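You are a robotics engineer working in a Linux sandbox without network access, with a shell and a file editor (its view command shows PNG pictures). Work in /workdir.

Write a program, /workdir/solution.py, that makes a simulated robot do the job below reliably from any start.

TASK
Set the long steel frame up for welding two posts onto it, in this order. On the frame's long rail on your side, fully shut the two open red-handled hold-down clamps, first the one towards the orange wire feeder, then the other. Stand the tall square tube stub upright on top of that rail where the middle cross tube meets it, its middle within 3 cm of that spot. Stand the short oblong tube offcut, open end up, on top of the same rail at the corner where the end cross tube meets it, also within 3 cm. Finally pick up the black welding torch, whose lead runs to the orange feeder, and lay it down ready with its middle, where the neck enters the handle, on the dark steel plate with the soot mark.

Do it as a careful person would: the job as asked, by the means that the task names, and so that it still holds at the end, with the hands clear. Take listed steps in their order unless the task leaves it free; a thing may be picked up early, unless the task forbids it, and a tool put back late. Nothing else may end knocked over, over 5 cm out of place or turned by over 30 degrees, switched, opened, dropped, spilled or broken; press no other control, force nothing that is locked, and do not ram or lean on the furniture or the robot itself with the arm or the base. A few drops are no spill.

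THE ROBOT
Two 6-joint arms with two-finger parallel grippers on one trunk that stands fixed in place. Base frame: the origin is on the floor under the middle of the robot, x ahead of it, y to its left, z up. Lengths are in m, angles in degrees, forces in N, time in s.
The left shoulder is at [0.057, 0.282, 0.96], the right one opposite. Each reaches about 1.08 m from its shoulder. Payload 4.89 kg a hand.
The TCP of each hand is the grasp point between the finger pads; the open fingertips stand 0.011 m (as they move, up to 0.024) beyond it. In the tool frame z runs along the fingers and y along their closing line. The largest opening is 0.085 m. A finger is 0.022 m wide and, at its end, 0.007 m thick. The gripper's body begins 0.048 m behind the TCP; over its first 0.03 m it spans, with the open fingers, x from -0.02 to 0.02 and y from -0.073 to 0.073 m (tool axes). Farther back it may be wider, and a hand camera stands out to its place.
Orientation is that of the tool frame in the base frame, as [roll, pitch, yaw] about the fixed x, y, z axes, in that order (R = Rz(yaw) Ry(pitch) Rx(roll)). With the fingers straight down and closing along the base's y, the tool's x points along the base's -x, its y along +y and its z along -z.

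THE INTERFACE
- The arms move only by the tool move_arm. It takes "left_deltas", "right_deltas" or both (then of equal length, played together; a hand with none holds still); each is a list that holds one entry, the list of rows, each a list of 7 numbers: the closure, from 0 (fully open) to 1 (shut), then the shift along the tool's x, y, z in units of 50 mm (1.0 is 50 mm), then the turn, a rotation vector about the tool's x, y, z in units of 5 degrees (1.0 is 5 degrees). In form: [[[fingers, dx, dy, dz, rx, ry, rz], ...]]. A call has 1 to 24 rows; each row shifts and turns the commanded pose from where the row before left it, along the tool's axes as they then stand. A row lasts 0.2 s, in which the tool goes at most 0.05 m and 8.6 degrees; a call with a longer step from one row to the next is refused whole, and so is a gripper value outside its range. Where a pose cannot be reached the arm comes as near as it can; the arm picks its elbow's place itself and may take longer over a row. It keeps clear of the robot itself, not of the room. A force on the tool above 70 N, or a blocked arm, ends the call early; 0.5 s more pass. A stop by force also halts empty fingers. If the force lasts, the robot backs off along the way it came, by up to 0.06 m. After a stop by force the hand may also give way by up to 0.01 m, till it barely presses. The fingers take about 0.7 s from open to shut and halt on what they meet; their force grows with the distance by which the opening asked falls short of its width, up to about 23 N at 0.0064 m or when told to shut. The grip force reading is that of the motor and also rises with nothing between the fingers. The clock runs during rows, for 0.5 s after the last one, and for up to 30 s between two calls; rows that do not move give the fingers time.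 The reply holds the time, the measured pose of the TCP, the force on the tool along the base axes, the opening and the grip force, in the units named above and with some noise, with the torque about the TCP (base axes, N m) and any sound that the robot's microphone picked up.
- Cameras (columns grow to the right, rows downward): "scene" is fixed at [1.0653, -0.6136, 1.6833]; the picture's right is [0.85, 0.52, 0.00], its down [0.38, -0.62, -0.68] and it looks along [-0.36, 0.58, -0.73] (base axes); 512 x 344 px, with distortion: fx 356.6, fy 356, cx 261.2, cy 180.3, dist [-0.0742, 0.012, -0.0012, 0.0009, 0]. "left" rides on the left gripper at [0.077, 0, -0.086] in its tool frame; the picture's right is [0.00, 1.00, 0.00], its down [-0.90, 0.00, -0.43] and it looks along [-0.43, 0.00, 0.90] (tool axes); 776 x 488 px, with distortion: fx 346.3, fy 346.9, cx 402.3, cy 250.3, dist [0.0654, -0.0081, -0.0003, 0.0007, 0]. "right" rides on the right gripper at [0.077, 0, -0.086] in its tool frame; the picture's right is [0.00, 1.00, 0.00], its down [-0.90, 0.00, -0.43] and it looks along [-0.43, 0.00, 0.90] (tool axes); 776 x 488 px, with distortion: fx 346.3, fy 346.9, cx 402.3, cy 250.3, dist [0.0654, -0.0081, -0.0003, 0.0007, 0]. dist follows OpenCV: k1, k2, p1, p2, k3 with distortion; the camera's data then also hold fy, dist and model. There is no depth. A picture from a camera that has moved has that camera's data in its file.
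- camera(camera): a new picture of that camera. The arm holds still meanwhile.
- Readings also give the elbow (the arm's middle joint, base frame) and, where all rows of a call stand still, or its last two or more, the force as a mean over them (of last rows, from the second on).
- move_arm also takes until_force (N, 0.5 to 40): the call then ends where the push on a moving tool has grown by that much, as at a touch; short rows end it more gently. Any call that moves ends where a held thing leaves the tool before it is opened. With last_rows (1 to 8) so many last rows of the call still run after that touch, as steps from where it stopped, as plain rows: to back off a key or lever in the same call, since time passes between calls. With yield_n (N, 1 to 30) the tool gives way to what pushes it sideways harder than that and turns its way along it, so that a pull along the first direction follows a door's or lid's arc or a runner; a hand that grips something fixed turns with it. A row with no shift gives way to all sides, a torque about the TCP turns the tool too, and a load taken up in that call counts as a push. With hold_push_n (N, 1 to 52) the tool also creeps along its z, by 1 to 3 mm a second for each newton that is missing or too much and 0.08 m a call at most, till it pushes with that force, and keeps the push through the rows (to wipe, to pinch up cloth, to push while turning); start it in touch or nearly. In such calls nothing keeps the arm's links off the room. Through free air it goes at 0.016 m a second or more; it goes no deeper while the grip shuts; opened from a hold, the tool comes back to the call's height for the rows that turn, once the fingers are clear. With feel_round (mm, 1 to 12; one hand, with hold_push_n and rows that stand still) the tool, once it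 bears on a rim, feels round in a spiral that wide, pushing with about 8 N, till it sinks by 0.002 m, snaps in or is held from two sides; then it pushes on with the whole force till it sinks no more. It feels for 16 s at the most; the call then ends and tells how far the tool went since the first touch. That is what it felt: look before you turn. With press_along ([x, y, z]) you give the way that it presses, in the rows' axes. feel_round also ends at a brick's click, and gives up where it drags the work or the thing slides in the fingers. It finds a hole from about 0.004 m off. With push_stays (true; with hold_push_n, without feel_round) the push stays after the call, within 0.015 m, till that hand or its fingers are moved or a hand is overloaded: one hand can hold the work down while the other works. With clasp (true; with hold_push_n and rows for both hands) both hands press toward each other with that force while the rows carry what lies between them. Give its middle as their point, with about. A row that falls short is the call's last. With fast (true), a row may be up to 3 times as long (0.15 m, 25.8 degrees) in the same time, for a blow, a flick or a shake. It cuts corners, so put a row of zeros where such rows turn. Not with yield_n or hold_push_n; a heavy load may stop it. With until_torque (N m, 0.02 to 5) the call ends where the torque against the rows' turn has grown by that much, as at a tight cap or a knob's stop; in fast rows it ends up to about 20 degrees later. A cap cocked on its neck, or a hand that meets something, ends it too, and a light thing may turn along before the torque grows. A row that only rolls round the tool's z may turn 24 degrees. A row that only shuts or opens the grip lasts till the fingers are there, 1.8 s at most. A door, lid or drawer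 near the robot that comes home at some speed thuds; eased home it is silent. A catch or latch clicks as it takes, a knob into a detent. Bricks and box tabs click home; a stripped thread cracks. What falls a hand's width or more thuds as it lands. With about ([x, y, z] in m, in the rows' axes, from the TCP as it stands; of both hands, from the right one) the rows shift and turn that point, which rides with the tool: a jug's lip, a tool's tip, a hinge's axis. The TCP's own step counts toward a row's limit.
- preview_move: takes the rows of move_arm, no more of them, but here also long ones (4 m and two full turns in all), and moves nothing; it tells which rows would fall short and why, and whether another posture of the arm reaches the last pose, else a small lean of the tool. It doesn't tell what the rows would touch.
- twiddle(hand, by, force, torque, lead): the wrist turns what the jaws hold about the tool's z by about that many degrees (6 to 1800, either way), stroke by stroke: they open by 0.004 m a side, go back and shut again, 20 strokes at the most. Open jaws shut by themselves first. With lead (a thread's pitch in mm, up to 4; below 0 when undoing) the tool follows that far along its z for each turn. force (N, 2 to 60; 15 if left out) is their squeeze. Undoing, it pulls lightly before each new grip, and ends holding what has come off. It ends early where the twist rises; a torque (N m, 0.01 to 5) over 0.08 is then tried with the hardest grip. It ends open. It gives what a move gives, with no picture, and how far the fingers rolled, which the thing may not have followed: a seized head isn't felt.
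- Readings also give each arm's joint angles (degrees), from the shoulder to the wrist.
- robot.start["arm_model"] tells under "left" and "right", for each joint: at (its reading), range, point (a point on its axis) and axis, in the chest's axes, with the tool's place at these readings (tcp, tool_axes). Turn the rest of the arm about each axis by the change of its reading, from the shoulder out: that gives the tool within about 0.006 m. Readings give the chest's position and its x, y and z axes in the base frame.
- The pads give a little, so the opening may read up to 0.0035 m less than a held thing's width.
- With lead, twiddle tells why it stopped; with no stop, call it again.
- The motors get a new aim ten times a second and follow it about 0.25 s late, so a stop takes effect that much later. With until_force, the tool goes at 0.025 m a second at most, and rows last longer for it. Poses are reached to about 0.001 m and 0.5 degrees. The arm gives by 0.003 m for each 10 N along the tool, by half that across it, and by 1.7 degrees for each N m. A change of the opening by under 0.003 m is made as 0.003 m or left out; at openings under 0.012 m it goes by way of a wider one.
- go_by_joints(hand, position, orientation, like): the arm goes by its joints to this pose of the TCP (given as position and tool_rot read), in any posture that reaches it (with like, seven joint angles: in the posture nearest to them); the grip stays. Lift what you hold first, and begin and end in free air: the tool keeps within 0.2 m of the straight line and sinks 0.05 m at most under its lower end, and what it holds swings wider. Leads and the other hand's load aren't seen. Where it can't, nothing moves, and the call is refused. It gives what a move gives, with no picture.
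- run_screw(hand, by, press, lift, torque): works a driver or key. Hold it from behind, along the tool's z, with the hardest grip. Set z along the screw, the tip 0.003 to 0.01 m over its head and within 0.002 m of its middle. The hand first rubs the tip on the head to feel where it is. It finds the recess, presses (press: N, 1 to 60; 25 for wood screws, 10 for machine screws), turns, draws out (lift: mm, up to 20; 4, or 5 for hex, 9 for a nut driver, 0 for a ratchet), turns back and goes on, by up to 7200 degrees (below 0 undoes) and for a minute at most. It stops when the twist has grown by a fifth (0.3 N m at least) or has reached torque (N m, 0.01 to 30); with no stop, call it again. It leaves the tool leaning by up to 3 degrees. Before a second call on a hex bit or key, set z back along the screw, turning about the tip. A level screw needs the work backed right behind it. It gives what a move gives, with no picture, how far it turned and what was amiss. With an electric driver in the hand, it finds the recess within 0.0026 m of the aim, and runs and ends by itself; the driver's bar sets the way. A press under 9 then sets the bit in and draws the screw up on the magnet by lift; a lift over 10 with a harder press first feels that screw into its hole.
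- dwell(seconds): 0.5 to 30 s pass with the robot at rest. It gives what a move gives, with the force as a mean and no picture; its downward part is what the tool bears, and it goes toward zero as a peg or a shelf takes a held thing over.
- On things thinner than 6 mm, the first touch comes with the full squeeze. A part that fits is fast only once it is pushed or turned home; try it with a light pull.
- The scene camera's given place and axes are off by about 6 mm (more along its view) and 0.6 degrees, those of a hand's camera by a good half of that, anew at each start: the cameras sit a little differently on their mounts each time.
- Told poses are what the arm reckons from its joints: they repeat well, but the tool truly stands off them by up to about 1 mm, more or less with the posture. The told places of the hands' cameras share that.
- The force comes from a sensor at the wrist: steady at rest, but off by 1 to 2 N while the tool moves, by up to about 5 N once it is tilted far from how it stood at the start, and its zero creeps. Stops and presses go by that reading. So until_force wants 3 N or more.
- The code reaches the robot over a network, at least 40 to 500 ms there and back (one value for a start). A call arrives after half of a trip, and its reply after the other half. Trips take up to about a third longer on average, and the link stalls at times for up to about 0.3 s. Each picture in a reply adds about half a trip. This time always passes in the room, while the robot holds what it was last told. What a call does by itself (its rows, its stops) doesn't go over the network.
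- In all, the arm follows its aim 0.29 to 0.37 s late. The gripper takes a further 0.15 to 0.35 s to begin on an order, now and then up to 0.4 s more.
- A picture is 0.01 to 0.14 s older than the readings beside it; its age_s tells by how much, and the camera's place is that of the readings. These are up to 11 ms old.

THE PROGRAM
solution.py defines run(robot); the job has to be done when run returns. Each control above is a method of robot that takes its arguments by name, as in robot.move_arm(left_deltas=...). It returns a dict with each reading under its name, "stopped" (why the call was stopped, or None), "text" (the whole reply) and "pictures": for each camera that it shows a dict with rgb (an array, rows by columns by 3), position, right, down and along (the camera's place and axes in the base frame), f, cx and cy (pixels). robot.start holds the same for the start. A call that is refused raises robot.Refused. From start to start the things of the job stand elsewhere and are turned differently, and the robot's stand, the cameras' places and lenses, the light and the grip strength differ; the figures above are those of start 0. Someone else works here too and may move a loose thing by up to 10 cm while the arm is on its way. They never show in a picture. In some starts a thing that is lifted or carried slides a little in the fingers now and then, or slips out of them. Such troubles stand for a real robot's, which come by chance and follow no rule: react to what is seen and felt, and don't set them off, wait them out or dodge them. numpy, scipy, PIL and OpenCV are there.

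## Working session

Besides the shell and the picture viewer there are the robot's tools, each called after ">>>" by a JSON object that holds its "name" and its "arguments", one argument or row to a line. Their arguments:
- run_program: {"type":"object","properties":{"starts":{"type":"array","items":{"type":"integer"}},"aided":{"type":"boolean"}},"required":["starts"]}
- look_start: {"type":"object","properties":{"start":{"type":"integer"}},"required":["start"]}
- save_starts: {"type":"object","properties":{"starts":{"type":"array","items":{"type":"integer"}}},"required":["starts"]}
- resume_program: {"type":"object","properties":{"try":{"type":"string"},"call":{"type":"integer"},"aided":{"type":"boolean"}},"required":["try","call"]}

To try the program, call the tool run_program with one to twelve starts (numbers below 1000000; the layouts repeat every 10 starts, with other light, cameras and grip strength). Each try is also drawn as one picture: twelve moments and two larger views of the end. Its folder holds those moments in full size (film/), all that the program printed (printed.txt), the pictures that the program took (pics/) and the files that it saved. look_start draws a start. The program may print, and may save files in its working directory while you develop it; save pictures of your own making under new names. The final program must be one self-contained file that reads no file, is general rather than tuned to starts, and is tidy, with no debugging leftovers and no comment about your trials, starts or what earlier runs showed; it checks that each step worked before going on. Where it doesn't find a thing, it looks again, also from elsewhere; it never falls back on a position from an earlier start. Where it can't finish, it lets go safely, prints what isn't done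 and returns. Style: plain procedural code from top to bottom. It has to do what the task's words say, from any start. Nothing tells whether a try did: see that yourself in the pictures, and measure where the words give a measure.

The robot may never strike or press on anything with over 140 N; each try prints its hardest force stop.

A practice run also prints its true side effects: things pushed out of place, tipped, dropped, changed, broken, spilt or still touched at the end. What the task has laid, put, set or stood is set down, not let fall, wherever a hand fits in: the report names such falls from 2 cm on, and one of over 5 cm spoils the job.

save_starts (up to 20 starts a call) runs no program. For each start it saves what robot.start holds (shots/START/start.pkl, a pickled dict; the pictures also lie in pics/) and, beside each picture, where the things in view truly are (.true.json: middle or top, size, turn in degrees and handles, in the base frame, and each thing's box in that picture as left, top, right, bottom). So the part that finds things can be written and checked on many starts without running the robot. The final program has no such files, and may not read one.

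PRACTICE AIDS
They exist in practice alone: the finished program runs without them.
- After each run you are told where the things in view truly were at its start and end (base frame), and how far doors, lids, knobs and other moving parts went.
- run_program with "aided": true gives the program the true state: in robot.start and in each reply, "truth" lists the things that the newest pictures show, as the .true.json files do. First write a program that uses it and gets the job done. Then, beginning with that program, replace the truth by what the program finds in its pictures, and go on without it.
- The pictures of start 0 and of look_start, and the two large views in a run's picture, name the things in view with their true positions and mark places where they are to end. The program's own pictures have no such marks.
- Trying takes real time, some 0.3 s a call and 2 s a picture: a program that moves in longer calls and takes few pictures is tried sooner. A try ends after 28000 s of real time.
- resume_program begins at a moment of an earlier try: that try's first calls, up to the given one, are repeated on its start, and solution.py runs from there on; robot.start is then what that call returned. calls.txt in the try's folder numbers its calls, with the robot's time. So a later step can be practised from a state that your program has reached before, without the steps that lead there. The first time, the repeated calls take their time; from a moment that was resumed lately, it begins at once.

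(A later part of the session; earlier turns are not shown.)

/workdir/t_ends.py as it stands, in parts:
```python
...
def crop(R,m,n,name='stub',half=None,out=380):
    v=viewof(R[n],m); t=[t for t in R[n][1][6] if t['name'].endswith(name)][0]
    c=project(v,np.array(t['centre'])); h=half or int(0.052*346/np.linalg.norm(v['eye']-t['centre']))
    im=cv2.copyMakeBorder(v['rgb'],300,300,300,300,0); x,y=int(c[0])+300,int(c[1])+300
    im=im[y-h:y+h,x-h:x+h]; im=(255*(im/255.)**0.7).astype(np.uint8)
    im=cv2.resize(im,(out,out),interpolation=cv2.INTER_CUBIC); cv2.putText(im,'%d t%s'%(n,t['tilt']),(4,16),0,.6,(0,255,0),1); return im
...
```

>>> {"name": "run_program", "arguments": {
  "starts": [2000,2001,2002,2003,2004,2005,2006,2007,2008,2009,3001,3006]
}}

```text
start 2000: the program ran to its end; ended at 400 s after 167 calls; force stops 1, the hardest at 70 N; side effects: none; picture: runs/023_start2000/film.png
truly, at the start (base frame, m): plain rail near clamp middle [0.807, 0.197, 0.984], turned to 62.0 degrees (shut 0.0, open 62.0); plain rail far clamp middle [0.811, -0.284, 0.984], turned to 62.0 degrees (shut 0.0, open 62.0); square tube stub middle [0.653, -0.445, 0.8], turned 85.0 degrees; part-welded steel frame middle [0.999, -0.256, 0.91], turned 180.0 degrees; tube offcut middle [0.656, -0.139, 0.777], turned -135.0 degrees; black welding torch middle [0.707, 0.364, 0.773], turned 44.0 degrees; wide test plate middle [0.716, 0.01, 0.762], turned -115.0 degrees; plain rail far clamp bar middle [0.84, -0.284, 0.996], turned to 90.0 degrees (shut 0.0, open 90.0); plain rail near clamp bar middle [0.837, 0.197, 0.996], turned to 90.0 degrees (shut 0.0, open 90.0)
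truly, at the end (base frame, m): plain rail near clamp middle [0.787, 0.197, 0.962], turned to -0.0 degrees (shut 0.0, open 62.0); plain rail far clamp middle [0.791, -0.284, 0.962], turned to -0.0 degrees (shut 0.0, open 62.0); square tube stub middle [0.896, -0.048, 0.98], turned 90.0 degrees; part-welded steel frame middle [0.999, -0.256, 0.91], turned 180.0 degrees; tube offcut middle [0.898, 0.469, 0.957], turned -91.0 degrees; black welding torch middle [0.748, 0.034, 0.772], turned 47.0 degrees; wide test plate middle [0.716, 0.01, 0.762], turned -115.0 degrees; orange wire feeder volts dial middle [0.368, 0.742, 0.94], turned to -0.0 degrees (shut -50.0, open 55.0)
truly, parts that move: plain rail near clamp turns from 0 (shut) to 62 (open) degrees: 62 at the start, -0 to 62 on the way, -0 at the end; plain rail far clamp turns from 0 (shut) to 62 (open) degrees: 62 at the start, -0 to 62 on the way, -0 at the end; plain rail far clamp bar turns from 0 (shut) to 90 (open) degrees: 90 at the start, 0 to 90 on the way, 0 at the end; plain rail near clamp bar turns from 0 (shut) to 90 (open) degrees: 90 at the start, 0 to 90 on the way, 0 at the end; cross tube clamp bar turns from 0 (shut) to 90 (open) degrees: 0 at the start, 0 to 0 on the way, 0 at the end; cross tube clamp turns from 0 (shut) to 62 (open) degrees: -0 at the start, -0 to -0 on the way, -0 at the end; end tube clamp turns from 0 (shut) to 62 (open) degrees: -0 at the start, -0 to -0 on the way, -0 at the end; end tube clamp bar turns from 0 (shut) to 90 (open) degrees: 0 at the start, 0 to 0 on the way, 0 at the end
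All steps are done.

start 2001: the program ran to its end; ended at 365 s after 151 calls; force stops 0; side effects: none; picture: runs/023_start2001/film.png
truly, at the start (base frame, m): plain rail near clamp middle [0.807, 0.197, 0.984], turned to 62.0 degrees (shut 0.0, open 62.0); plain rail far clamp middle [0.811, -0.284, 0.984], turned to 62.0 degrees (shut 0.0, open 62.0); square tube stub middle [0.617, -0.602, 0.8], turned 18.0 degrees; part-welded steel frame middle [0.999, -0.256, 0.91], turned 180.0 degrees; tube offcut middle [0.742, -0.128, 0.777], turned 165.0 degrees; black welding torch middle [0.707, 0.364, 0.773], turned 44.0 degrees; wide test plate middle [0.74, 0.019, 0.762], turned -60.0 degrees; plain rail far clamp bar middle [0.84, -0.284, 0.996], turned to 90.0 degrees (shut 0.0, open 90.0); plain rail near clamp bar middle [0.837, 0.197, 0.996], turned to 90.0 degrees (shut 0.0, open 90.0)
truly, at the end (base frame, m): plain rail near clamp middle [0.787, 0.197, 0.962], turned to -0.0 degrees (shut 0.0, open 62.0); plain rail far clamp middle [0.791, -0.284, 0.962], turned to -0.0 degrees (shut 0.0, open 62.0); square tube stub middle [0.896, -0.046, 0.98], turned 89.0 degrees; part-welded steel frame middle [0.999, -0.256, 0.91], turned 180.0 degrees; tube offcut middle [0.901, 0.47, 0.957], turned 180.0 degrees; black welding torch middle [0.77, 0.044, 0.772], turned 47.0 degrees; wide test plate middle [0.74, 0.019, 0.762], turned -60.0 degrees; orange wire feeder volts dial middle [0.368, 0.742, 0.94], turned to -0.0 degrees (shut -50.0, open 55.0)
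truly, parts that move: plain rail near clamp turns from 0 (shut) to 62 (open) degrees: 62 at the start, -0 to 62 on the way, -0 at the end; plain rail far clamp turns from 0 (shut) to 62 (open) degrees: 62 at the start, -0 to 62 on the way, -0 at the end; plain rail far clamp bar turns from 0 (shut) to 90 (open) degrees: 90 at the start, 0 to 90 on the way, 0 at the end; plain rail near clamp bar turns from 0 (shut) to 90 (open) degrees: 90 at the start, 0 to 90 on the way, 0 at the end; cross tube clamp bar turns from 0 (shut) to 90 (open) degrees: 0 at the start, 0 to 0 on the way, 0 at the end; cross tube clamp turns from 0 (shut) to 62 (open) degrees: -0 at the start, -0 to -0 on the way, -0 at the end; end tube clamp turns from 0 (shut) to 62 (open) degrees: -0 at the start, -0 to -0 on the way, -0 at the end; end tube clamp bar turns from 0 (shut) to 90 (open) degrees: 0 at the start, 0 to 0 on the way, 0 at the end
All steps are done.

start 2002: the program ran to its end; ended at 461 s after 179 calls; force stops 0; side effects: none; picture: runs/023_start2002/film.png
truly, at the start (base frame, m): plain rail near clamp middle [0.907, 0.147, 0.984], turned to 62.0 degrees (shut 0.0, open 62.0); plain rail far clamp middle [0.911, -0.334, 0.984], turned to 62.0 degrees (shut 0.0, open 62.0); square tube stub middle [0.838, -0.648, 0.8], turned -131.0 degrees; part-welded steel frame middle [1.099, -0.306, 0.91], turned 180.0 degrees; tube offcut middle [0.822, -0.241, 0.777], turned 71.0 degrees; black welding torch middle [0.807, 0.314, 0.773], turned 44.0 degrees; wide test plate middle [0.776, -0.017, 0.762], turned 161.0 degrees; orange wire feeder volts dial middle [0.468, 0.692, 0.94], turned to -0.0 degrees (shut -50.0, open 55.0); orange wire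 feeder wire speed dial middle [0.468, 0.787, 0.94], turned to -0.0 degrees (shut -50.0, open 55.0); orange wire feeder trigger mode switch middle [0.468, 0.69, 0.872], turned to -35.0 degrees (shut -35.0, open 35.0); orange wire feeder inch key middle [0.462, 0.753, 0.875], slid to -0.0 (shut 0.0, open 0.004); orange wire feeder gas test key middle [0.462, 0.801, 0.875], slid to -0.0 (shut 0.0, open 0.004); new gas nozzle middle [0.55, 0.615, 0.8], turned 180.0 degrees; orange wire feeder wire spool middle [0.17, 0.774, 0.908], turned 180.0 degrees; orange wire feeder door middle [0.232, 0.848, 0.919], turned to 0.0 degrees (shut 0.0, open 100.0); nozzle peg middle [0.55, 0.615, 0.78], turned 180.0 degrees
truly, at the end (base frame, m): plain rail near clamp middle [0.887, 0.147, 0.962], turned to -0.0 degrees (shut 0.0, open 62.0); plain rail far clamp middle [0.891, -0.334, 0.962], turned to -0.0 degrees (shut 0.0, open 62.0); square tube stub middle [0.999, -0.1, 0.98], turned -90.0 degrees; part-welded steel frame middle [1.099, -0.306, 0.91], turned 180.0 degrees; tube offcut middle [0.997, 0.418, 0.957], turned 90.0 degrees; black welding torch middle [0.811, 0.0, 0.771], turned 40.0 degrees; wide test plate middle [0.776, -0.017, 0.762], turned 161.0 degrees; orange wire feeder volts dial middle [0.468, 0.692, 0.94], turned to -0.0 degrees (shut -50.0, open 55.0); orange wire feeder wire speed dial middle [0.468, 0.787, 0.94], turned to -0.0 degrees (shut -50.0, open 55.0); orange wire feeder trigger mode switch middle [0.468, 0.69, 0.872], turned to -35.0 degrees (shut -35.0, open 35.0)
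truly, parts that move: plain rail near clamp turns from 0 (shut) to 62 (open) degrees: 62 at the start, -0 to 62 on the way, -0 at the end; plain rail far clamp turns from 0 (shut) to 62 (open) degrees: 62 at the start, -0 to 62 on the way, -0 at the end; orange wire feeder volts dial turns from -50 (shut) to 55 (open) degrees: -0 at the start, -0 to -0 on the way, -0 at the end; orange wire feeder wire speed dial turns from -50 (shut) to 55 (open) degrees: -0 at the start, -0 to -0 on the way, -0 at the end; orange wire feeder trigger mode switch turns from -35 (shut) to 35 (open) degrees: -35 at the start, -35 to -35 on the way, -35 at the end; orange wire feeder inch key slides from 0 (shut) to 4 (open) mm: -0 at the start, -0 to -0 on the way, -0 at the end; orange wire feeder gas test key slides from 0 (shut) to 4 (open) mm: -0 at the start, -0 to -0 on the way, -0 at the end; orange wire feeder door turns from 0 (shut) to 100 (open) degrees: 0 at the start, 0 to 0 on the way, 0 at the end
All steps are done.

start 2003: the program ran to its end; ended at 772 s after 297 calls; force stops 1, the hardest at 70 N; side effects: none; picture: runs/023_start2003/film.png
truly, at the start (base frame, m): plain rail near clamp middle [0.857, 0.197, 0.984], turned to 62.0 degrees (shut 0.0, open 62.0); plain rail far clamp middle [0.861, -0.284, 0.984], turned to 62.0 degrees (shut 0.0, open 62.0); square tube stub middle [0.753, -0.175, 0.8], turned 19.0 degrees; part-welded steel frame middle [1.049, -0.256, 0.91], turned 180.0 degrees; tube offcut middle [0.727, -0.239, 0.777], turned 87.0 degrees; black welding torch middle [0.757, 0.364, 0.773], turned 44.0 degrees; wide test plate middle [0.75, -0.038, 0.762], turned -66.0 degrees; orange wire feeder volts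 dial middle [0.418, 0.742, 0.94], turned to -0.0 degrees (shut -50.0, open 55.0); orange wire feeder wire speed dial middle [0.418, 0.837, 0.94], turned to -0.0 degrees (shut -50.0, open 55.0); orange wire feeder trigger mode switch middle [0.418, 0.74, 0.872], turned to -35.0 degrees (shut -35.0, open 35.0); new gas nozzle middle [0.5, 0.665, 0.8], turned 180.0 degrees; nozzle peg middle [0.5, 0.665, 0.78], turned 180.0 degrees; plain rail far clamp bar middle [0.89, -0.284, 0.996], turned to 90.0 degrees (shut 0.0, open 90.0)
truly, at the end (base frame, m): plain rail near clamp middle [0.837, 0.197, 0.962], turned to -0.0 degrees (shut 0.0, open 62.0); plain rail far clamp middle [0.841, -0.284, 0.962], turned to -0.0 degrees (shut 0.0, open 62.0); square tube stub middle [0.946, -0.047, 0.98], turned 180.0 degrees; part-welded steel frame middle [1.049, -0.256, 0.91], turned 180.0 degrees; tube offcut middle [0.947, 0.471, 0.957], turned 90.0 degrees; black welding torch middle [0.782, -0.014, 0.772], turned 47.0 degrees; wide test plate middle [0.75, -0.038, 0.762], turned -66.0 degrees; orange wire feeder volts dial middle [0.418, 0.742, 0.94], turned to -0.0 degrees (shut -50.0, open 55.0); orange wire feeder trigger mode switch middle [0.418, 0.74, 0.872], turned to -35.0 degrees (shut -35.0, open 35.0)
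truly, parts that move: plain rail near clamp turns from 0 (shut) to 62 (open) degrees: 62 at the start, -0 to 62 on the way, -0 at the end; plain rail far clamp turns from 0 (shut) to 62 (open) degrees: 62 at the start, -0 to 62 on the way, -0 at the end; orange wire feeder volts dial turns from -50 (shut) to 55 (open) degrees: -0 at the start, -0 to -0 on the way, -0 at the end; orange wire feeder wire speed dial turns from -50 (shut) to 55 (open) degrees: -0 at the start, -0 to -0 on the way, -0 at the end; orange wire feeder trigger mode switch turns from -35 (shut) to 35 (open) degrees: -35 at the start, -35 to -35 on the way, -35 at the end; plain rail far clamp bar turns from 0 (shut) to 90 (open) degrees: 90 at the start, 0 to 90 on the way, 0 at the end; plain rail near clamp bar turns from 0 (shut) to 90 (open) degrees: 90 at the start, 0 to 90 on the way, 0 at the end; cross tube clamp bar turns from 0 (shut) to 90 (open) degrees: 0 at the start, 0 to 0 on the way, 0 at the end
All steps are done.

start 2004: the program ran to its end; ended at 424 s after 177 calls; force stops 1, the hardest at 70 N; side effects: none; picture: runs/023_start2004/film.png
truly, at the start (base frame, m): plain rail near clamp middle [0.857, 0.197, 0.984], turned to 62.0 degrees (shut 0.0, open 62.0); plain rail far clamp middle [0.861, -0.284, 0.984], turned to 62.0 degrees (shut 0.0, open 62.0); square tube stub middle [0.792, -0.466, 0.8], turned -62.0 degrees; part-welded steel frame middle [1.049, -0.256, 0.91], turned 180.0 degrees; tube offcut middle [0.758, -0.151, 0.777], turned -58.0 degrees; black welding torch middle [0.757, 0.364, 0.773], turned 44.0 degrees; wide test plate middle [0.784, 0.002, 0.762], turned 177.0 degrees; plain rail far clamp bar middle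 [0.89, -0.284, 0.996], turned to 90.0 degrees (shut 0.0, open 90.0)
truly, at the end (base frame, m): plain rail near clamp middle [0.837, 0.197, 0.962], turned to -0.0 degrees (shut 0.0, open 62.0); plain rail far clamp middle [0.841, -0.284, 0.962], turned to -0.0 degrees (shut 0.0, open 62.0); square tube stub middle [0.947, -0.047, 0.98], turned -90.0 degrees; part-welded steel frame middle [1.049, -0.256, 0.91], turned 180.0 degrees; tube offcut middle [0.946, 0.469, 0.957], turned -90.0 degrees; black welding torch middle [0.814, 0.019, 0.772], turned 43.0 degrees; wide test plate middle [0.785, -0.001, 0.762], turned 177.0 degrees; orange wire feeder volts dial middle [0.418, 0.742, 0.94], turned to -0.0 degrees (shut -50.0, open 55.0); orange wire feeder trigger mode switch middle [0.418, 0.74, 0.872], turned to -35.0 degrees (shut -35.0, open 35.0)
truly, parts that move: plain rail near clamp turns from 0 (shut) to 62 (open) degrees: 62 at the start, -0 to 62 on the way, -0 at the end; plain rail far clamp turns from 0 (shut) to 62 (open) degrees: 62 at the start, -0 to 62 on the way, -0 at the end; plain rail far clamp bar turns from 0 (shut) to 90 (open) degrees: 90 at the start, 0 to 90 on the way, 0 at the end; plain rail near clamp bar turns from 0 (shut) to 90 (open) degrees: 90 at the start, 0 to 90 on the way, 0 at the end; cross tube clamp bar turns from 0 (shut) to 90 (open) degrees: 0 at the start, 0 to 0 on the way, 0 at the end; end tube clamp turns from 0 (shut) to 62 (open) degrees: -0 at the start, -0 to -0 on the way, -0 at the end; orange wire feeder volts dial turns from -50 (shut) to 55 (open) degrees: -0 at the start, -0 to -0 on the way, -0 at the end; orange wire feeder trigger mode switch turns from -35 (shut) to 35 (open) degrees: -35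 at the start, -35 to -35 on the way, -35 at the end
All steps are done.

start 2005: the program ran to its end; ended at 470 s after 180 calls; force stops 0; side effects: none; picture: runs/023_start2005/film.png
truly, at the start (base frame, m): plain rail near clamp middle [0.907, 0.197, 0.984], turned to 62.0 degrees (shut 0.0, open 62.0); plain rail far clamp middle [0.911, -0.284, 0.984], turned to 62.0 degrees (shut 0.0, open 62.0); square tube stub middle [0.832, -0.284, 0.8], turned -71.0 degrees; part-welded steel frame middle [1.099, -0.256, 0.91], turned 180.0 degrees; tube offcut middle [0.759, -0.165, 0.777], turned -131.0 degrees; black welding torch middle [0.807, 0.364, 0.773], turned 44.0 degrees; wide test plate middle [0.815, 0.031, 0.762], turned -177.0 degrees
truly, at the end (base frame, m): plain rail near clamp middle [0.887, 0.197, 0.962], turned to -0.0 degrees (shut 0.0, open 62.0); plain rail far clamp middle [0.891, -0.284, 0.962], turned to -0.0 degrees (shut 0.0, open 62.0); square tube stub middle [0.997, -0.046, 0.98], turned 90.0 degrees; part-welded steel frame middle [1.099, -0.256, 0.91], turned 180.0 degrees; tube offcut middle [0.995, 0.47, 0.957], turned -90.0 degrees; black welding torch middle [0.848, 0.055, 0.772], turned 47.0 degrees; wide test plate middle [0.815, 0.031, 0.762], turned -177.0 degrees; orange wire feeder volts dial middle [0.468, 0.742, 0.94], turned to -0.0 degrees (shut -50.0, open 55.0); orange wire feeder trigger mode switch middle [0.468, 0.74, 0.872], turned to -35.0 degrees (shut -35.0, open 35.0)
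truly, parts that move: plain rail near clamp turns from 0 (shut) to 62 (open) degrees: 62 at the start, -0 to 62 on the way, -0 at the end; plain rail far clamp turns from 0 (shut) to 62 (open) degrees: 62 at the start, -0 to 62 on the way, -0 at the end; plain rail near clamp bar turns from 0 (shut) to 90 (open) degrees: 90 at the start, 0 to 90 on the way, 0 at the end; plain rail far clamp bar turns from 0 (shut) to 90 (open) degrees: 90 at the start, 0 to 90 on the way, 0 at the end; orange wire feeder volts dial turns from -50 (shut) to 55 (open) degrees: -0 at the start, -0 to -0 on the way, -0 at the end; orange wire feeder trigger mode switch turns from -35 (shut) to 35 (open) degrees: -35 at the start, -35 to -35 on the way, -35 at the end; end tube clamp turns from 0 (shut) to 62 (open) degrees: -0 at the start, -0 to -0 on the way, -0 at the end; end tube clamp bar turns from 0 (shut) to 90 (open) degrees: 0 at the start, 0 to 0 on the way, 0 at the end
All steps are done.

start 2006: the program ran to its end; ended at 376 s after 152 calls; force stops 0; side effects: none; picture: runs/023_start2006/film.png
truly, at the start (base frame, m): plain rail near clamp middle [0.807, 0.197, 0.984], turned to 62.0 degrees (shut 0.0, open 62.0); plain rail far clamp middle [0.811, -0.284, 0.984], turned to 62.0 degrees (shut 0.0, open 62.0); square tube stub middle [0.616, -0.447, 0.8], turned 148.0 degrees; part-welded steel frame middle [0.999, -0.255, 0.91], turned -180.0 degrees; tube offcut middle [0.737, -0.152, 0.777], turned -99.0 degrees; black welding torch middle [0.707, 0.364, 0.773], turned 44.0 degrees; wide test plate middle [0.745, -0.032, 0.762], turned -115.0 degrees; plain rail near clamp bar middle [0.837, 0.197, 0.996], turned to 90.0 degrees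 (shut 0.0, open 90.0)
truly, at the end (base frame, m): plain rail near clamp middle [0.787, 0.197, 0.962], turned to -0.0 degrees (shut 0.0, open 62.0); plain rail far clamp middle [0.791, -0.284, 0.962], turned to -0.0 degrees (shut 0.0, open 62.0); square tube stub middle [0.894, -0.049, 0.98], turned -180.0 degrees; part-welded steel frame middle [0.999, -0.256, 0.91], turned -180.0 degrees; tube offcut middle [0.895, 0.468, 0.957], turned -90.0 degrees; black welding torch middle [0.777, -0.01, 0.772], turned 48.0 degrees; wide test plate middle [0.745, -0.032, 0.762], turned -115.0 degrees; orange wire feeder volts dial middle [0.367, 0.742, 0.94], turned to -0.0 degrees (shut -50.0, open 55.0)
truly, parts that move: plain rail near clamp turns from 0 (shut) to 62 (open) degrees: 62 at the start, -0 to 62 on the way, -0 at the end; plain rail far clamp turns from 0 (shut) to 62 (open) degrees: 62 at the start, -0 to 62 on the way, -0 at the end; plain rail near clamp bar turns from 0 (shut) to 90 (open) degrees: 90 at the start, 0 to 90 on the way, 0 at the end; cross tube clamp bar turns from 0 (shut) to 90 (open) degrees: 0 at the start, 0 to 0 on the way, 0 at the end; plain rail far clamp bar turns from 0 (shut) to 90 (open) degrees: 90 at the start, 0 to 90 on the way, 0 at the end; cross tube clamp turns from 0 (shut) to 62 (open) degrees: -0 at the start, -0 to -0 on the way, -0 at the end; end tube clamp turns from 0 (shut) to 62 (open) degrees: -0 at the start, -0 to -0 on the way, -0 at the end; end tube clamp bar turns from 0 (shut) to 90 (open) degrees: 0 at the start, 0 to 0 on the way, 0 at the end
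All steps are done.

start 2007: the program ran to its end; ended at 381 s after 151 calls; force stops 0; side effects: none; picture: runs/023_start2007/film.png
truly, at the start (base frame, m): plain rail near clamp middle [0.807, 0.197, 0.984], turned to 62.0 degrees (shut 0.0, open 62.0); plain rail far clamp middle [0.811, -0.284, 0.984], turned to 62.0 degrees (shut 0.0, open 62.0); square tube stub middle [0.697, -0.483, 0.8], turned -98.0 degrees; part-welded steel frame middle [0.999, -0.256, 0.91], turned 180.0 degrees; tube offcut middle [0.655, -0.188, 0.777], turned -154.0 degrees; black welding torch middle [0.707, 0.364, 0.773], turned 44.0 degrees; wide test plate middle [0.758, -0.156, 0.762], turned -99.0 degrees; plain rail far clamp bar middle [0.84, -0.284, 0.996], turned to 90.0 degrees (shut 0.0, open 90.0)
truly, at the end (base frame, m): plain rail near clamp middle [0.787, 0.197, 0.962], turned to -0.0 degrees (shut 0.0, open 62.0); plain rail far clamp middle [0.791, -0.284, 0.962], turned to -0.0 degrees (shut 0.0, open 62.0); square tube stub middle [0.894, -0.046, 0.98], turned -90.0 degrees; part-welded steel frame middle [0.999, -0.256, 0.91], turned 180.0 degrees; tube offcut middle [0.898, 0.469, 0.957], turned -91.0 degrees; black welding torch middle [0.789, -0.143, 0.772], turned 39.0 degrees; wide test plate middle [0.758, -0.156, 0.762], turned -99.0 degrees; orange wire feeder volts dial middle [0.368, 0.742, 0.94], turned to -0.0 degrees (shut -50.0, open 55.0)
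truly, parts that move: plain rail near clamp turns from 0 (shut) to 62 (open) degrees: 62 at the start, -0 to 62 on the way, -0 at the end; plain rail far clamp turns from 0 (shut) to 62 (open) degrees: 62 at the start, -0 to 62 on the way, -0 at the end; plain rail far clamp bar turns from 0 (shut) to 90 (open) degrees: 90 at the start, 0 to 90 on the way, 0 at the end; plain rail near clamp bar turns from 0 (shut) to 90 (open) degrees: 90 at the start, 0 to 90 on the way, 0 at the end; cross tube clamp bar turns from 0 (shut) to 90 (open) degrees: 0 at the start, 0 to 0 on the way, 0 at the end; cross tube clamp turns from 0 (shut) to 62 (open) degrees: -0 at the start, -0 to -0 on the way, -0 at the end; end tube clamp turns from 0 (shut) to 62 (open) degrees: -0 at the start, -0 to -0 on the way, -0 at the end; end tube clamp bar turns from 0 (shut) to 90 (open) degrees: 0 at the start, 0 to 0 on the way, 0 at the end
All steps are done.

start 2008: the program ran to its end; ended at 424 s after 170 calls; force stops 1, the hardest at 70 N; side effects: none; picture: runs/023_start2008/film.png
truly, at the start (base frame, m): plain rail near clamp middle [0.907, 0.197, 0.984], turned to 62.0 degrees (shut 0.0, open 62.0); plain rail far clamp middle [0.911, -0.284, 0.984], turned to 62.0 degrees (shut 0.0, open 62.0); square tube stub middle [0.823, -0.361, 0.8], turned 97.0 degrees; part-welded steel frame middle [1.099, -0.255, 0.91], turned -180.0 degrees; tube offcut middle [0.834, -0.148, 0.777], turned 117.0 degrees; black welding torch middle [0.807, 0.364, 0.773], turned 44.0 degrees; wide test plate middle [0.825, 0.077, 0.762], turned 0.0 degrees; plain rail near clamp bar middle [0.937, 0.197, 0.996], turned to 90.0 degrees (shut 0.0, open 90.0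)
truly, at the end (base frame, m): plain rail near clamp middle [0.887, 0.197, 0.962], turned to -0.0 degrees (shut 0.0, open 62.0); plain rail far clamp middle [0.891, -0.284, 0.962], turned to -0.0 degrees (shut 0.0, open 62.0); square tube stub middle [0.995, -0.048, 0.98], turned 90.0 degrees; part-welded steel frame middle [1.099, -0.256, 0.91], turned -180.0 degrees; tube offcut middle [0.997, 0.469, 0.957], turned -90.0 degrees; black welding torch middle [0.855, 0.098, 0.772], turned 47.0 degrees; wide test plate middle [0.825, 0.077, 0.762], turned 0.0 degrees; orange wire feeder volts dial middle [0.467, 0.742, 0.94], turned to -0.0 degrees (shut -50.0, open 55.0); orange wire feeder trigger mode switch middle [0.467, 0.74, 0.872], turned to -35.0 degrees (shut -35.0, open 35.0)
truly, parts that move: plain rail near clamp turns from 0 (shut) to 62 (open) degrees: 62 at the start, -0 to 62 on the way, -0 at the end; plain rail far clamp turns from 0 (shut) to 62 (open) degrees: 62 at the start, -0 to 62 on the way, -0 at the end; plain rail near clamp bar turns from 0 (shut) to 90 (open) degrees: 90 at the start, 0 to 90 on the way, 0 at the end; plain rail far clamp bar turns from 0 (shut) to 90 (open) degrees: 90 at the start, 0 to 90 on the way, 0 at the end; orange wire feeder volts dial turns from -50 (shut) to 55 (open) degrees: -0 at the start, -0 to -0 on the way, -0 at the end; orange wire feeder trigger mode switch turns from -35 (shut) to 35 (open) degrees: -35 at the start, -35 to -35 on the way, -35 at the end; end tube clamp turns from 0 (shut) to 62 (open) degrees: -0 at the start, -0 to -0 on the way, -0 at the end; end tube clamp bar turns from 0 (shut) to 90 (open) degrees: 0 at the start, 0 to 0 on the way, 0 at the end
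All steps are done.

start 2009: the program ran to its end; ended at 351 s after 152 calls; force stops 0; side effects: none; picture: runs/023_start2009/film.png
truly, at the start (base frame, m): plain rail near clamp middle [0.857, 0.197, 0.984], turned to 62.0 degrees (shut 0.0, open 62.0); plain rail far clamp middle [0.861, -0.284, 0.984], turned to 62.0 degrees (shut 0.0, open 62.0); square tube stub middle [0.786, -0.339, 0.8], turned -63.0 degrees; part-welded steel frame middle [1.049, -0.256, 0.91], turned 180.0 degrees; tube offcut middle [0.81, -0.13, 0.777], turned 131.0 degrees; black welding torch middle [0.757, 0.364, 0.773], turned 44.0 degrees; wide test plate middle [0.689, -0.002, 0.762], turned -85.0 degrees; plain rail far clamp bar middle [0.89, -0.284, 0.996], turned to 90.0 degrees (shut 0.0, open 90.0); plain rail near clamp bar middle [0.887, 0.197, 0.996], turned to 90.0 degrees (shut 0.0, open 90.0)
truly, at the end (base frame, m): plain rail near clamp middle [0.837, 0.197, 0.962], turned to -0.0 degrees (shut 0.0, open 62.0); plain rail far clamp middle [0.841, -0.284, 0.962], turned to -0.0 degrees (shut 0.0, open 62.0); square tube stub middle [0.944, -0.053, 0.98], turned -90.0 degrees; part-welded steel frame middle [1.049, -0.256, 0.91], turned 180.0 degrees; tube offcut middle [0.944, 0.467, 0.957], turned -180.0 degrees; black welding torch middle [0.72, 0.019, 0.772], turned 46.0 degrees; wide test plate middle [0.689, -0.002, 0.762], turned -85.0 degrees; orange wire feeder volts dial middle [0.418, 0.742, 0.94], turned to -0.0 degrees (shut -50.0, open 55.0); orange wire feeder trigger mode switch middle [0.418, 0.74, 0.872], turned to -35.0 degrees (shut -35.0, open 35.0)
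truly, parts that move: plain rail near clamp turns from 0 (shut) to 62 (open) degrees: 62 at the start, -0 to 62 on the way, -0 at the end; plain rail far clamp turns from 0 (shut) to 62 (open) degrees: 62 at the start, -0 to 62 on the way, -0 at the end; plain rail far clamp bar turns from 0 (shut) to 90 (open) degrees: 90 at the start, 0 to 90 on the way, 0 at the end; plain rail near clamp bar turns from 0 (shut) to 90 (open) degrees: 90 at the start, 0 to 90 on the way, 0 at the end; cross tube clamp bar turns from 0 (shut) to 90 (open) degrees: 0 at the start, 0 to 0 on the way, 0 at the end; end tube clamp turns from 0 (shut) to 62 (open) degrees: -0 at the start, -0 to -0 on the way, -0 at the end; orange wire feeder volts dial turns from -50 (shut) to 55 (open) degrees: -0 at the start, -0 to -0 on the way, -0 at the end; orange wire feeder trigger mode switch turns from -35 (shut) to 35 (open) degrees: -35 at the start, -35 to -35 on the way, -35 at the end
All steps are done.

start 3001: the program ran to its end; ended at 377 s after 151 calls; force stops 2, the hardest at 70 N; side effects: none; picture: runs/023_start3001/film.png
truly, at the start (base frame, m): plain rail near clamp middle [0.807, 0.197, 0.984], turned to 62.0 degrees (shut 0.0, open 62.0); plain rail far clamp middle [0.811, -0.284, 0.984], turned to 62.0 degrees (shut 0.0, open 62.0); square tube stub middle [0.617, -0.602, 0.8], turned 18.0 degrees; part-welded steel frame middle [0.999, -0.256, 0.91], turned 180.0 degrees; tube offcut middle [0.742, -0.128, 0.777], turned 165.0 degrees; black welding torch middle [0.707, 0.364, 0.773], turned 44.0 degrees; wide test plate middle [0.74, 0.019, 0.762], turned -60.0 degrees; orange wire feeder volts dial middle [0.368, 0.742, 0.94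], turned to -0.0 degrees (shut -50.0, open 55.0); orange wire feeder wire speed dial middle [0.368, 0.837, 0.94], turned to -0.0 degrees (shut -50.0, open 55.0); orange wire feeder trigger mode switch middle [0.368, 0.74, 0.872], turned to -35.0 degrees (shut -35.0, open 35.0); new gas nozzle middle [0.45, 0.665, 0.8], turned 180.0 degrees; plain rail far clamp bar middle [0.84, -0.284, 0.996], turned to 90.0 degrees (shut 0.0, open 90.0); nozzle peg middle [0.45, 0.665, 0.78], turned 180.0 degrees
truly, at the end (base frame, m): plain rail near clamp middle [0.787, 0.197, 0.962], turned to -0.0 degrees (shut 0.0, open 62.0); plain rail far clamp middle [0.791, -0.284, 0.962], turned to -0.0 degrees (shut 0.0, open 62.0); square tube stub middle [0.895, -0.05, 0.98], turned 90.0 degrees; part-welded steel frame middle [0.999, -0.256, 0.91], turned 180.0 degrees; tube offcut middle [0.897, 0.468, 0.957], turned 180.0 degrees; black welding torch middle [0.769, 0.04, 0.772], turned 47.0 degrees; wide test plate middle [0.74, 0.019, 0.762], turned -60.0 degrees; orange wire feeder volts dial middle [0.368, 0.742, 0.94], turned to -0.0 degrees (shut -50.0, open 55.0)
truly, parts that move: plain rail near clamp turns from 0 (shut) to 62 (open) degrees: 62 at the start, -0 to 62 on the way, -0 at the end; plain rail far clamp turns from 0 (shut) to 62 (open) degrees: 62 at the start, -0 to 62 on the way, -0 at the end; orange wire feeder volts dial turns from -50 (shut) to 55 (open) degrees: -0 at the start, -0 to -0 on the way, -0 at the end; orange wire feeder wire speed dial turns from -50 (shut) to 55 (open) degrees: -0 at the start, -0 to -0 on the way, -0 at the end; orange wire feeder trigger mode switch turns from -35 (shut) to 35 (open) degrees: -35 at the start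, -35 to -35 on the way, -35 at the end; plain rail far clamp bar turns from 0 (shut) to 90 (open) degrees: 90 at the start, 0 to 90 on the way, 0 at the end; plain rail near clamp bar turns from 0 (shut) to 90 (open) degrees: 90 at the start, 0 to 90 on the way, 0 at the end; cross tube clamp bar turns from 0 (shut) to 90 (open) degrees: 0 at the start, 0 to 0 on the way, 0 at the end
All steps are done.

start 3006: the program ran to its end; ended at 359 s after 151 calls; force stops 1, the hardest at 70 N; side effects: none; picture: runs/023_start3006/film.png
truly, at the start (base frame, m): plain rail near clamp middle [0.807, 0.197, 0.984], turned to 62.0 degrees (shut 0.0, open 62.0); plain rail far clamp middle [0.811, -0.284, 0.984], turned to 62.0 degrees (shut 0.0, open 62.0); square tube stub middle [0.616, -0.447, 0.8], turned 148.0 degrees; part-welded steel frame middle [0.999, -0.255, 0.91], turned -180.0 degrees; tube offcut middle [0.737, -0.152, 0.777], turned -99.0 degrees; black welding torch middle [0.707, 0.364, 0.773], turned 44.0 degrees; wide test plate middle [0.745, -0.032, 0.762], turned -115.0 degrees; plain rail near clamp bar middle [0.837, 0.197, 0.996], turned to 90.0 degrees (shut 0.0, open 90.0)
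truly, at the end (base frame, m): plain rail near clamp middle [0.787, 0.197, 0.962], turned to -0.0 degrees (shut 0.0, open 62.0); plain rail far clamp middle [0.791, -0.284, 0.962], turned to -0.0 degrees (shut 0.0, open 62.0); square tube stub middle [0.897, -0.045, 0.98], turned 179.0 degrees; part-welded steel frame middle [0.999, -0.256, 0.91], turned -180.0 degrees; tube offcut middle [0.896, 0.472, 0.957], turned -90.0 degrees; black welding torch middle [0.776, -0.009, 0.772], turned 47.0 degrees; wide test plate middle [0.745, -0.032, 0.762], turned -115.0 degrees; orange wire feeder volts dial middle [0.367, 0.742, 0.94], turned to -0.0 degrees (shut -50.0, open 55.0)
truly, parts that move: plain rail near clamp turns from 0 (shut) to 62 (open) degrees: 62 at the start, -0 to 62 on the way, -0 at the end; plain rail far clamp turns from 0 (shut) to 62 (open) degrees: 62 at the start, -0 to 62 on the way, -0 at the end; plain rail near clamp bar turns from 0 (shut) to 90 (open) degrees: 90 at the start, 0 to 90 on the way, 0 at the end; cross tube clamp bar turns from 0 (shut) to 90 (open) degrees: 0 at the start, 0 to 0 on the way, 0 at the end; plain rail far clamp bar turns from 0 (shut) to 90 (open) degrees: 90 at the start, 0 to 90 on the way, 0 at the end; cross tube clamp turns from 0 (shut) to 62 (open) degrees: -0 at the start, -0 to -0 on the way, -0 at the end; end tube clamp turns from 0 (shut) to 62 (open) degrees: -0 at the start, -0 to -0 on the way, -0 at the end; end tube clamp bar turns from 0 (shut) to 90 (open) degrees: 0 at the start, 0 to 0 on the way, 0 at the end
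All steps are done.
```

```bash
cd /workdir; for d in runs/023_start*; do echo "$d $(awk '{printf "%s", ($4=="camera")?"C":(($4=="dwell")?"D":".")} END{print ""}' $d/calls.txt | cut -c50-)"; done
```

```text
runs/023_start2000 ..CC..C.C.C..C.C.C...C.C.C..C.C.C..C..C.C.C..C...C.C..C....C.C.C..C...C.C..C..C.C.C..C.C.C..C.C.C........C.C.C..C.C.C.
runs/023_start2001 ..CC..C.C.C..C.C.C...C.C.C..C...C.C..C...C.C.C..C...C.C.C..C..C.C.C..C.C.C..C.C.C........C.C.C..C.C.C.
runs/023_start2002 ....CC..C.C.C..C.C.C...C.C.C..C...C.C..C.....C.C.C..C....C.C..C..C.C.C..C.C.C..C.C.C...D...C.C.C..C.C.C..C.C.C.......C.C.C..C.C.C.
runs/023_start2003 ...CC..C.C.C..C.C.C...C.C.C..C.D....C.C.C..C.C.C...C.C.C..D....C.C.C..C.C.C...C.C.C..C..D.....C.C.C..C.C.C....C.C.C..C..D....C.C.C..C.C.C...C.C.C..C...C.C..C..C.C.C..C.D....C.C.C..C.C.C...C.C.C..C....C.C..C..C.C.C..C.C.C..C.C.C........C.C.C..C.C.C.
runs/023_start2004 ...CC..C.C.C..C.C.C...C.C.C..C...C.C..C....C.C.C..C...C.C..C..C.C.C..C.C.C..C.C.C...D...C.C.C..C.C.C..C.C.C........C.C.C..C.C.C.
runs/023_start2005 ....CC..C.C.C..C.C.C...C.C.C..D....C.C.C..C.C.C....C.C.C..C...C.C..C....C.C.C..C...C.C..C..C.C.C..C.C.C..C.C.C........C.C.C..C.C.C.
runs/023_start2006 ...CC..C.C.C..C.C.C...C.C.C..C...C.C..C....C.C.C..C....C.C..C..C.C.C..C.C.C..C.C.C........C.C.C..C.C.C.
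runs/023_start2007 ..CC..C.C.C..C.C.C...C.C.C..C...C.C..C....C.C.C..C....C.C..C..C.C.C..C.C.C..C.C.C........C.C.C..C.C.C.
runs/023_start2008 ...CC..C.C.C..C.C.C...C.C.C..C...C.C..C...C.C..C.C.C..C.C.C...C.C.C..C...C.C..C..C.C.C..C.C.C..C.C.C........C.C.C..C.C.C.
runs/023_start2009 ....CC..C.C.C..C.C.C...C.C.C..C...C.C..C...C.C.C..C....C.C..C..C.C.C..C.C.C..C.C.C........C.C.C..C.C.C.
runs/023_start3001 ...CC..C.C.C..C.C.C...C.C.C..C...C.C..C...C.C.C..C....C.C..C..C.C.C..C.C.C..C.C.C........C.C.C..C.C.C.
runs/023_start3006 ..CC..C.C.C..C.C.C...C.C.C..C...C.C..C....C.C.C..C....C.C..C..C.C.C..C.C.C..C.C.C........C.C.C..C.C.C.
```

```bash
cd /workdir && md5sum solution.py && wc -l solution.py && python3 -m py_compile solution.py && echo compiled && grep -nE "truth|open\(|pickle|imwrite|np\.save" solution.py; ls runs | grep '^023' ; for d in runs/023_*; do echo "== $d"; cat $d/printed.txt | head -20; done
```

```text
7d7a8f33615992dfc110a7505f0b3ab8  solution.py
1342 solution.py
compiled
023_start2000
023_start2001
023_start2002
023_start2003
023_start2004
023_start2005
023_start2006
023_start2007
023_start2008
023_start2009
023_start3001
023_start3006
== runs/023_start2000
All steps are done.
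== runs/023_start2001
All steps are done.
== runs/023_start2002
All steps are done.
== runs/023_start2003
All steps are done.
== runs/023_start2004
All steps are done.
== runs/023_start2005
All steps are done.
== runs/023_start2006
All steps are done.
== runs/023_start2007
All steps are done.
== runs/023_start2008
All steps are done.
== runs/023_start2009
All steps are done.
== runs/023_start3001
All steps are done.
== runs/023_start3006
All steps are done.
```

View /workdir/runs/023_start2003/film.png

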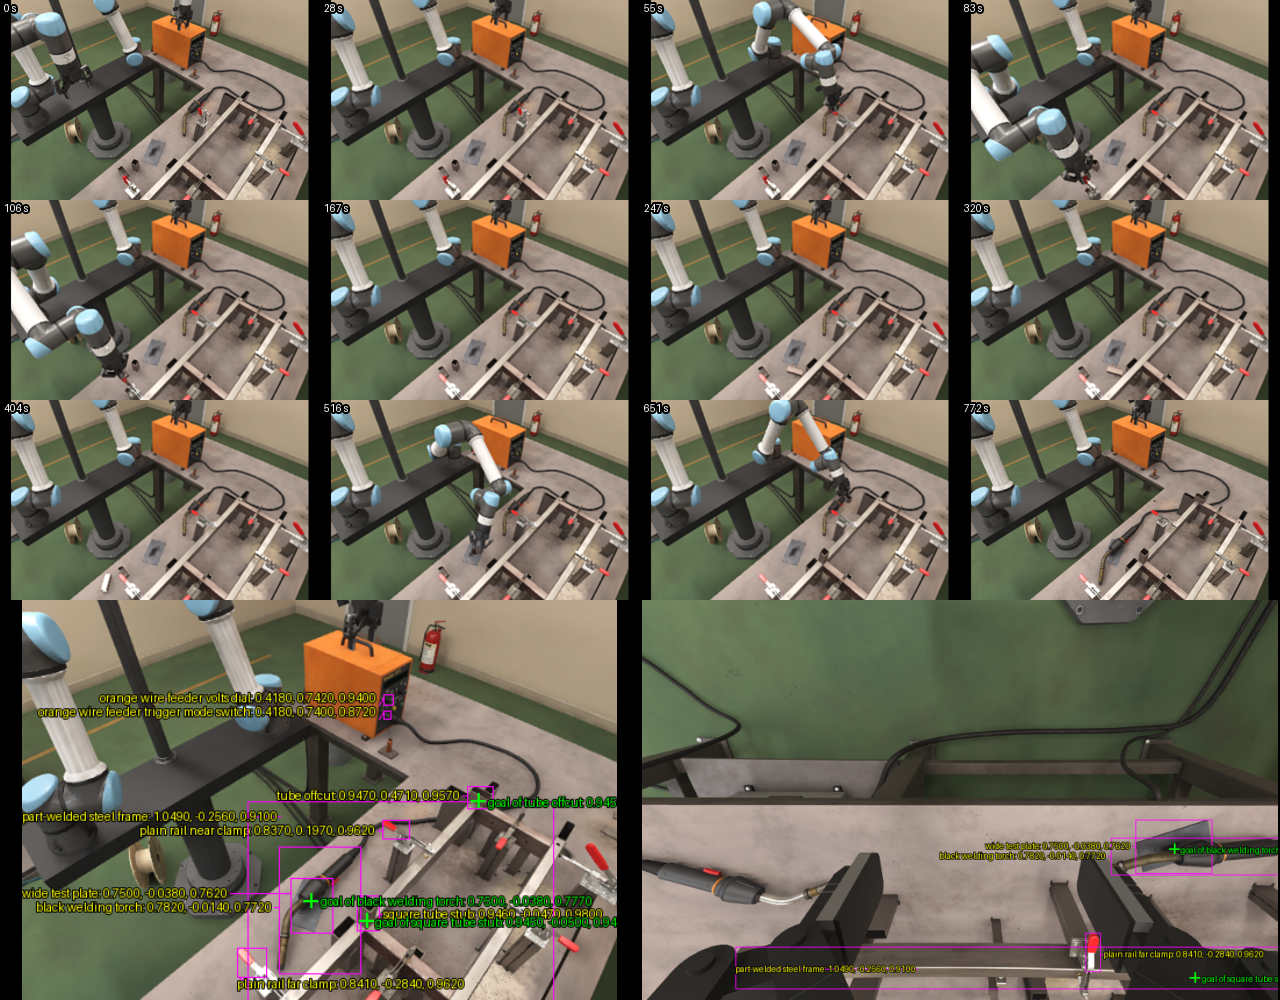

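```bash
cd /workdir && ls runs/023_start2003 runs/023_start2003/film && ls runs/023_start2003/pics | tail -12 && for d in runs/023_*; do echo "$d: $(ls $d/pics/*.png | tail -4 | xargs -n1 basename | tr '\n' ' ')"; done; grep -n "^def " solution.py | tail -25
```

```text
runs/023_start2003:
calls.txt
film
film.png
pics
printed.txt
solution.py

runs/023_start2003/film:
00_0s.png
01_28s.png
02_55s.png
03_83s.png
04_106s.png
05_167s.png
06_247s.png
07_320s.png
08_404s.png
09_516s.png
10_651s.png
11_772s.png
328_left.json
328_left.png
330_left.json
330_left.png
332_left.json
332_left.png
335_right.json
335_right.png
337_right.json
337_right.png
339_right.json
339_right.png
runs/023_start2000: 192_left.png 196_right.png 198_right.png 200_right.png 
runs/023_start2001: 176_left.png 179_right.png 181_right.png 183_right.png 
runs/023_start2002: 207_left.png 211_right.png 213_right.png 215_right.png 
runs/023_start2003: 332_left.png 335_right.png 337_right.png 339_right.png 
runs/023_start2004: 203_left.png 207_right.png 209_right.png 211_right.png 
runs/023_start2005: 210_left.png 213_right.png 216_right.png 218_right.png 
runs/023_start2006: 177_left.png 180_right.png 182_right.png 184_right.png 
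runs/023_start2007: 175_left.png 178_right.png 181_right.png 183_right.png 
runs/023_start2008: 196_left.png 200_right.png 202_right.png 204_right.png 
runs/023_start2009: 175_left.png 178_right.png 180_right.png 182_right.png 
runs/023_start3001: 177_left.png 180_right.png 182_right.png 184_right.png 
runs/023_start3006: 175_left.png 178_right.png 181_right.png 183_right.png 
961:def merit(cell, hand, name, way, held, opening):
976:def best_place(cell, hand, name, held, targets, start, least=-np.inf):
989:def lifted(cell, hand, name, pose, held):
999:def plan_move(cell, name, tube, targets):
1028:def plan_tube(cell, name):
1049:def holds(cell, hand, width):
1053:def seen_in_hand(cell, hand, held):
1066:def has_slid(held, before):
1070:def pick_tube(cell, name, hand, way, held, opening):
1093:def let_go(cell, hand, opening):
1098:def set_tube_down(cell, name, hand, held, targets):
1122:def move_tube(cell, name, plan, fussy):
1148:def lower_anywhere(cell, name, hand, held, source):
1154:def freeing_pulls(cell, tube, boxes):
1166:def plan_drag(cell, name):
1188:def drag_tube(cell, name, hand, start, pull):
1202:def stand_tube(cell, name):
1225:def depth_on_plate(plate, torch):
1230:def torch_load(grip):
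1238:def plan_torch(cell):
1266:def pick_torch(cell, hand, grip):
1285:def move_torch(cell, hand, grip, target):
1301:def lay_torch(cell):
1320:def do_job(cell):
1337:def run(robot):
```

```bash
cd /workdir && python3 - <<'E'
from PIL import Image, ImageDraw
import glob, os
ds=sorted(glob.glob('runs/023_*'))
W,H=480,360
sheet=Image.new('RGB',(W*4,H*3))
for i,d in enumerate(ds):
    f=sorted(glob.glob(d+'/film/11_*.png'))[0]
    im=Image.open(f).convert('RGB')
    w,h=im.size
    im=im.crop((int(w*.28),int(h*.34),int(w*.88),h)).resize((W,H),Image.LANCZOS)
    ImageDraw.Draw(im).text((4,4),d[-4:],fill=(255,255,0))
    sheet.paste(im,((i%4)*W,(i//4)*H))
sheet.save('/tmp/final_ends.png')
ims=[Image.open(f'runs/023_start2003/pics/{n}.png').convert('RGB') for n in ('335_right','337_right','339_right','332_left')]
s=Image.new('RGB',(776*2,488*2))
for i,im in enumerate(ims): s.paste(im,((i%2)*776,(i//2)*488))
s.save('/tmp/final_2003.png')
E
```

```text
(no output)
```

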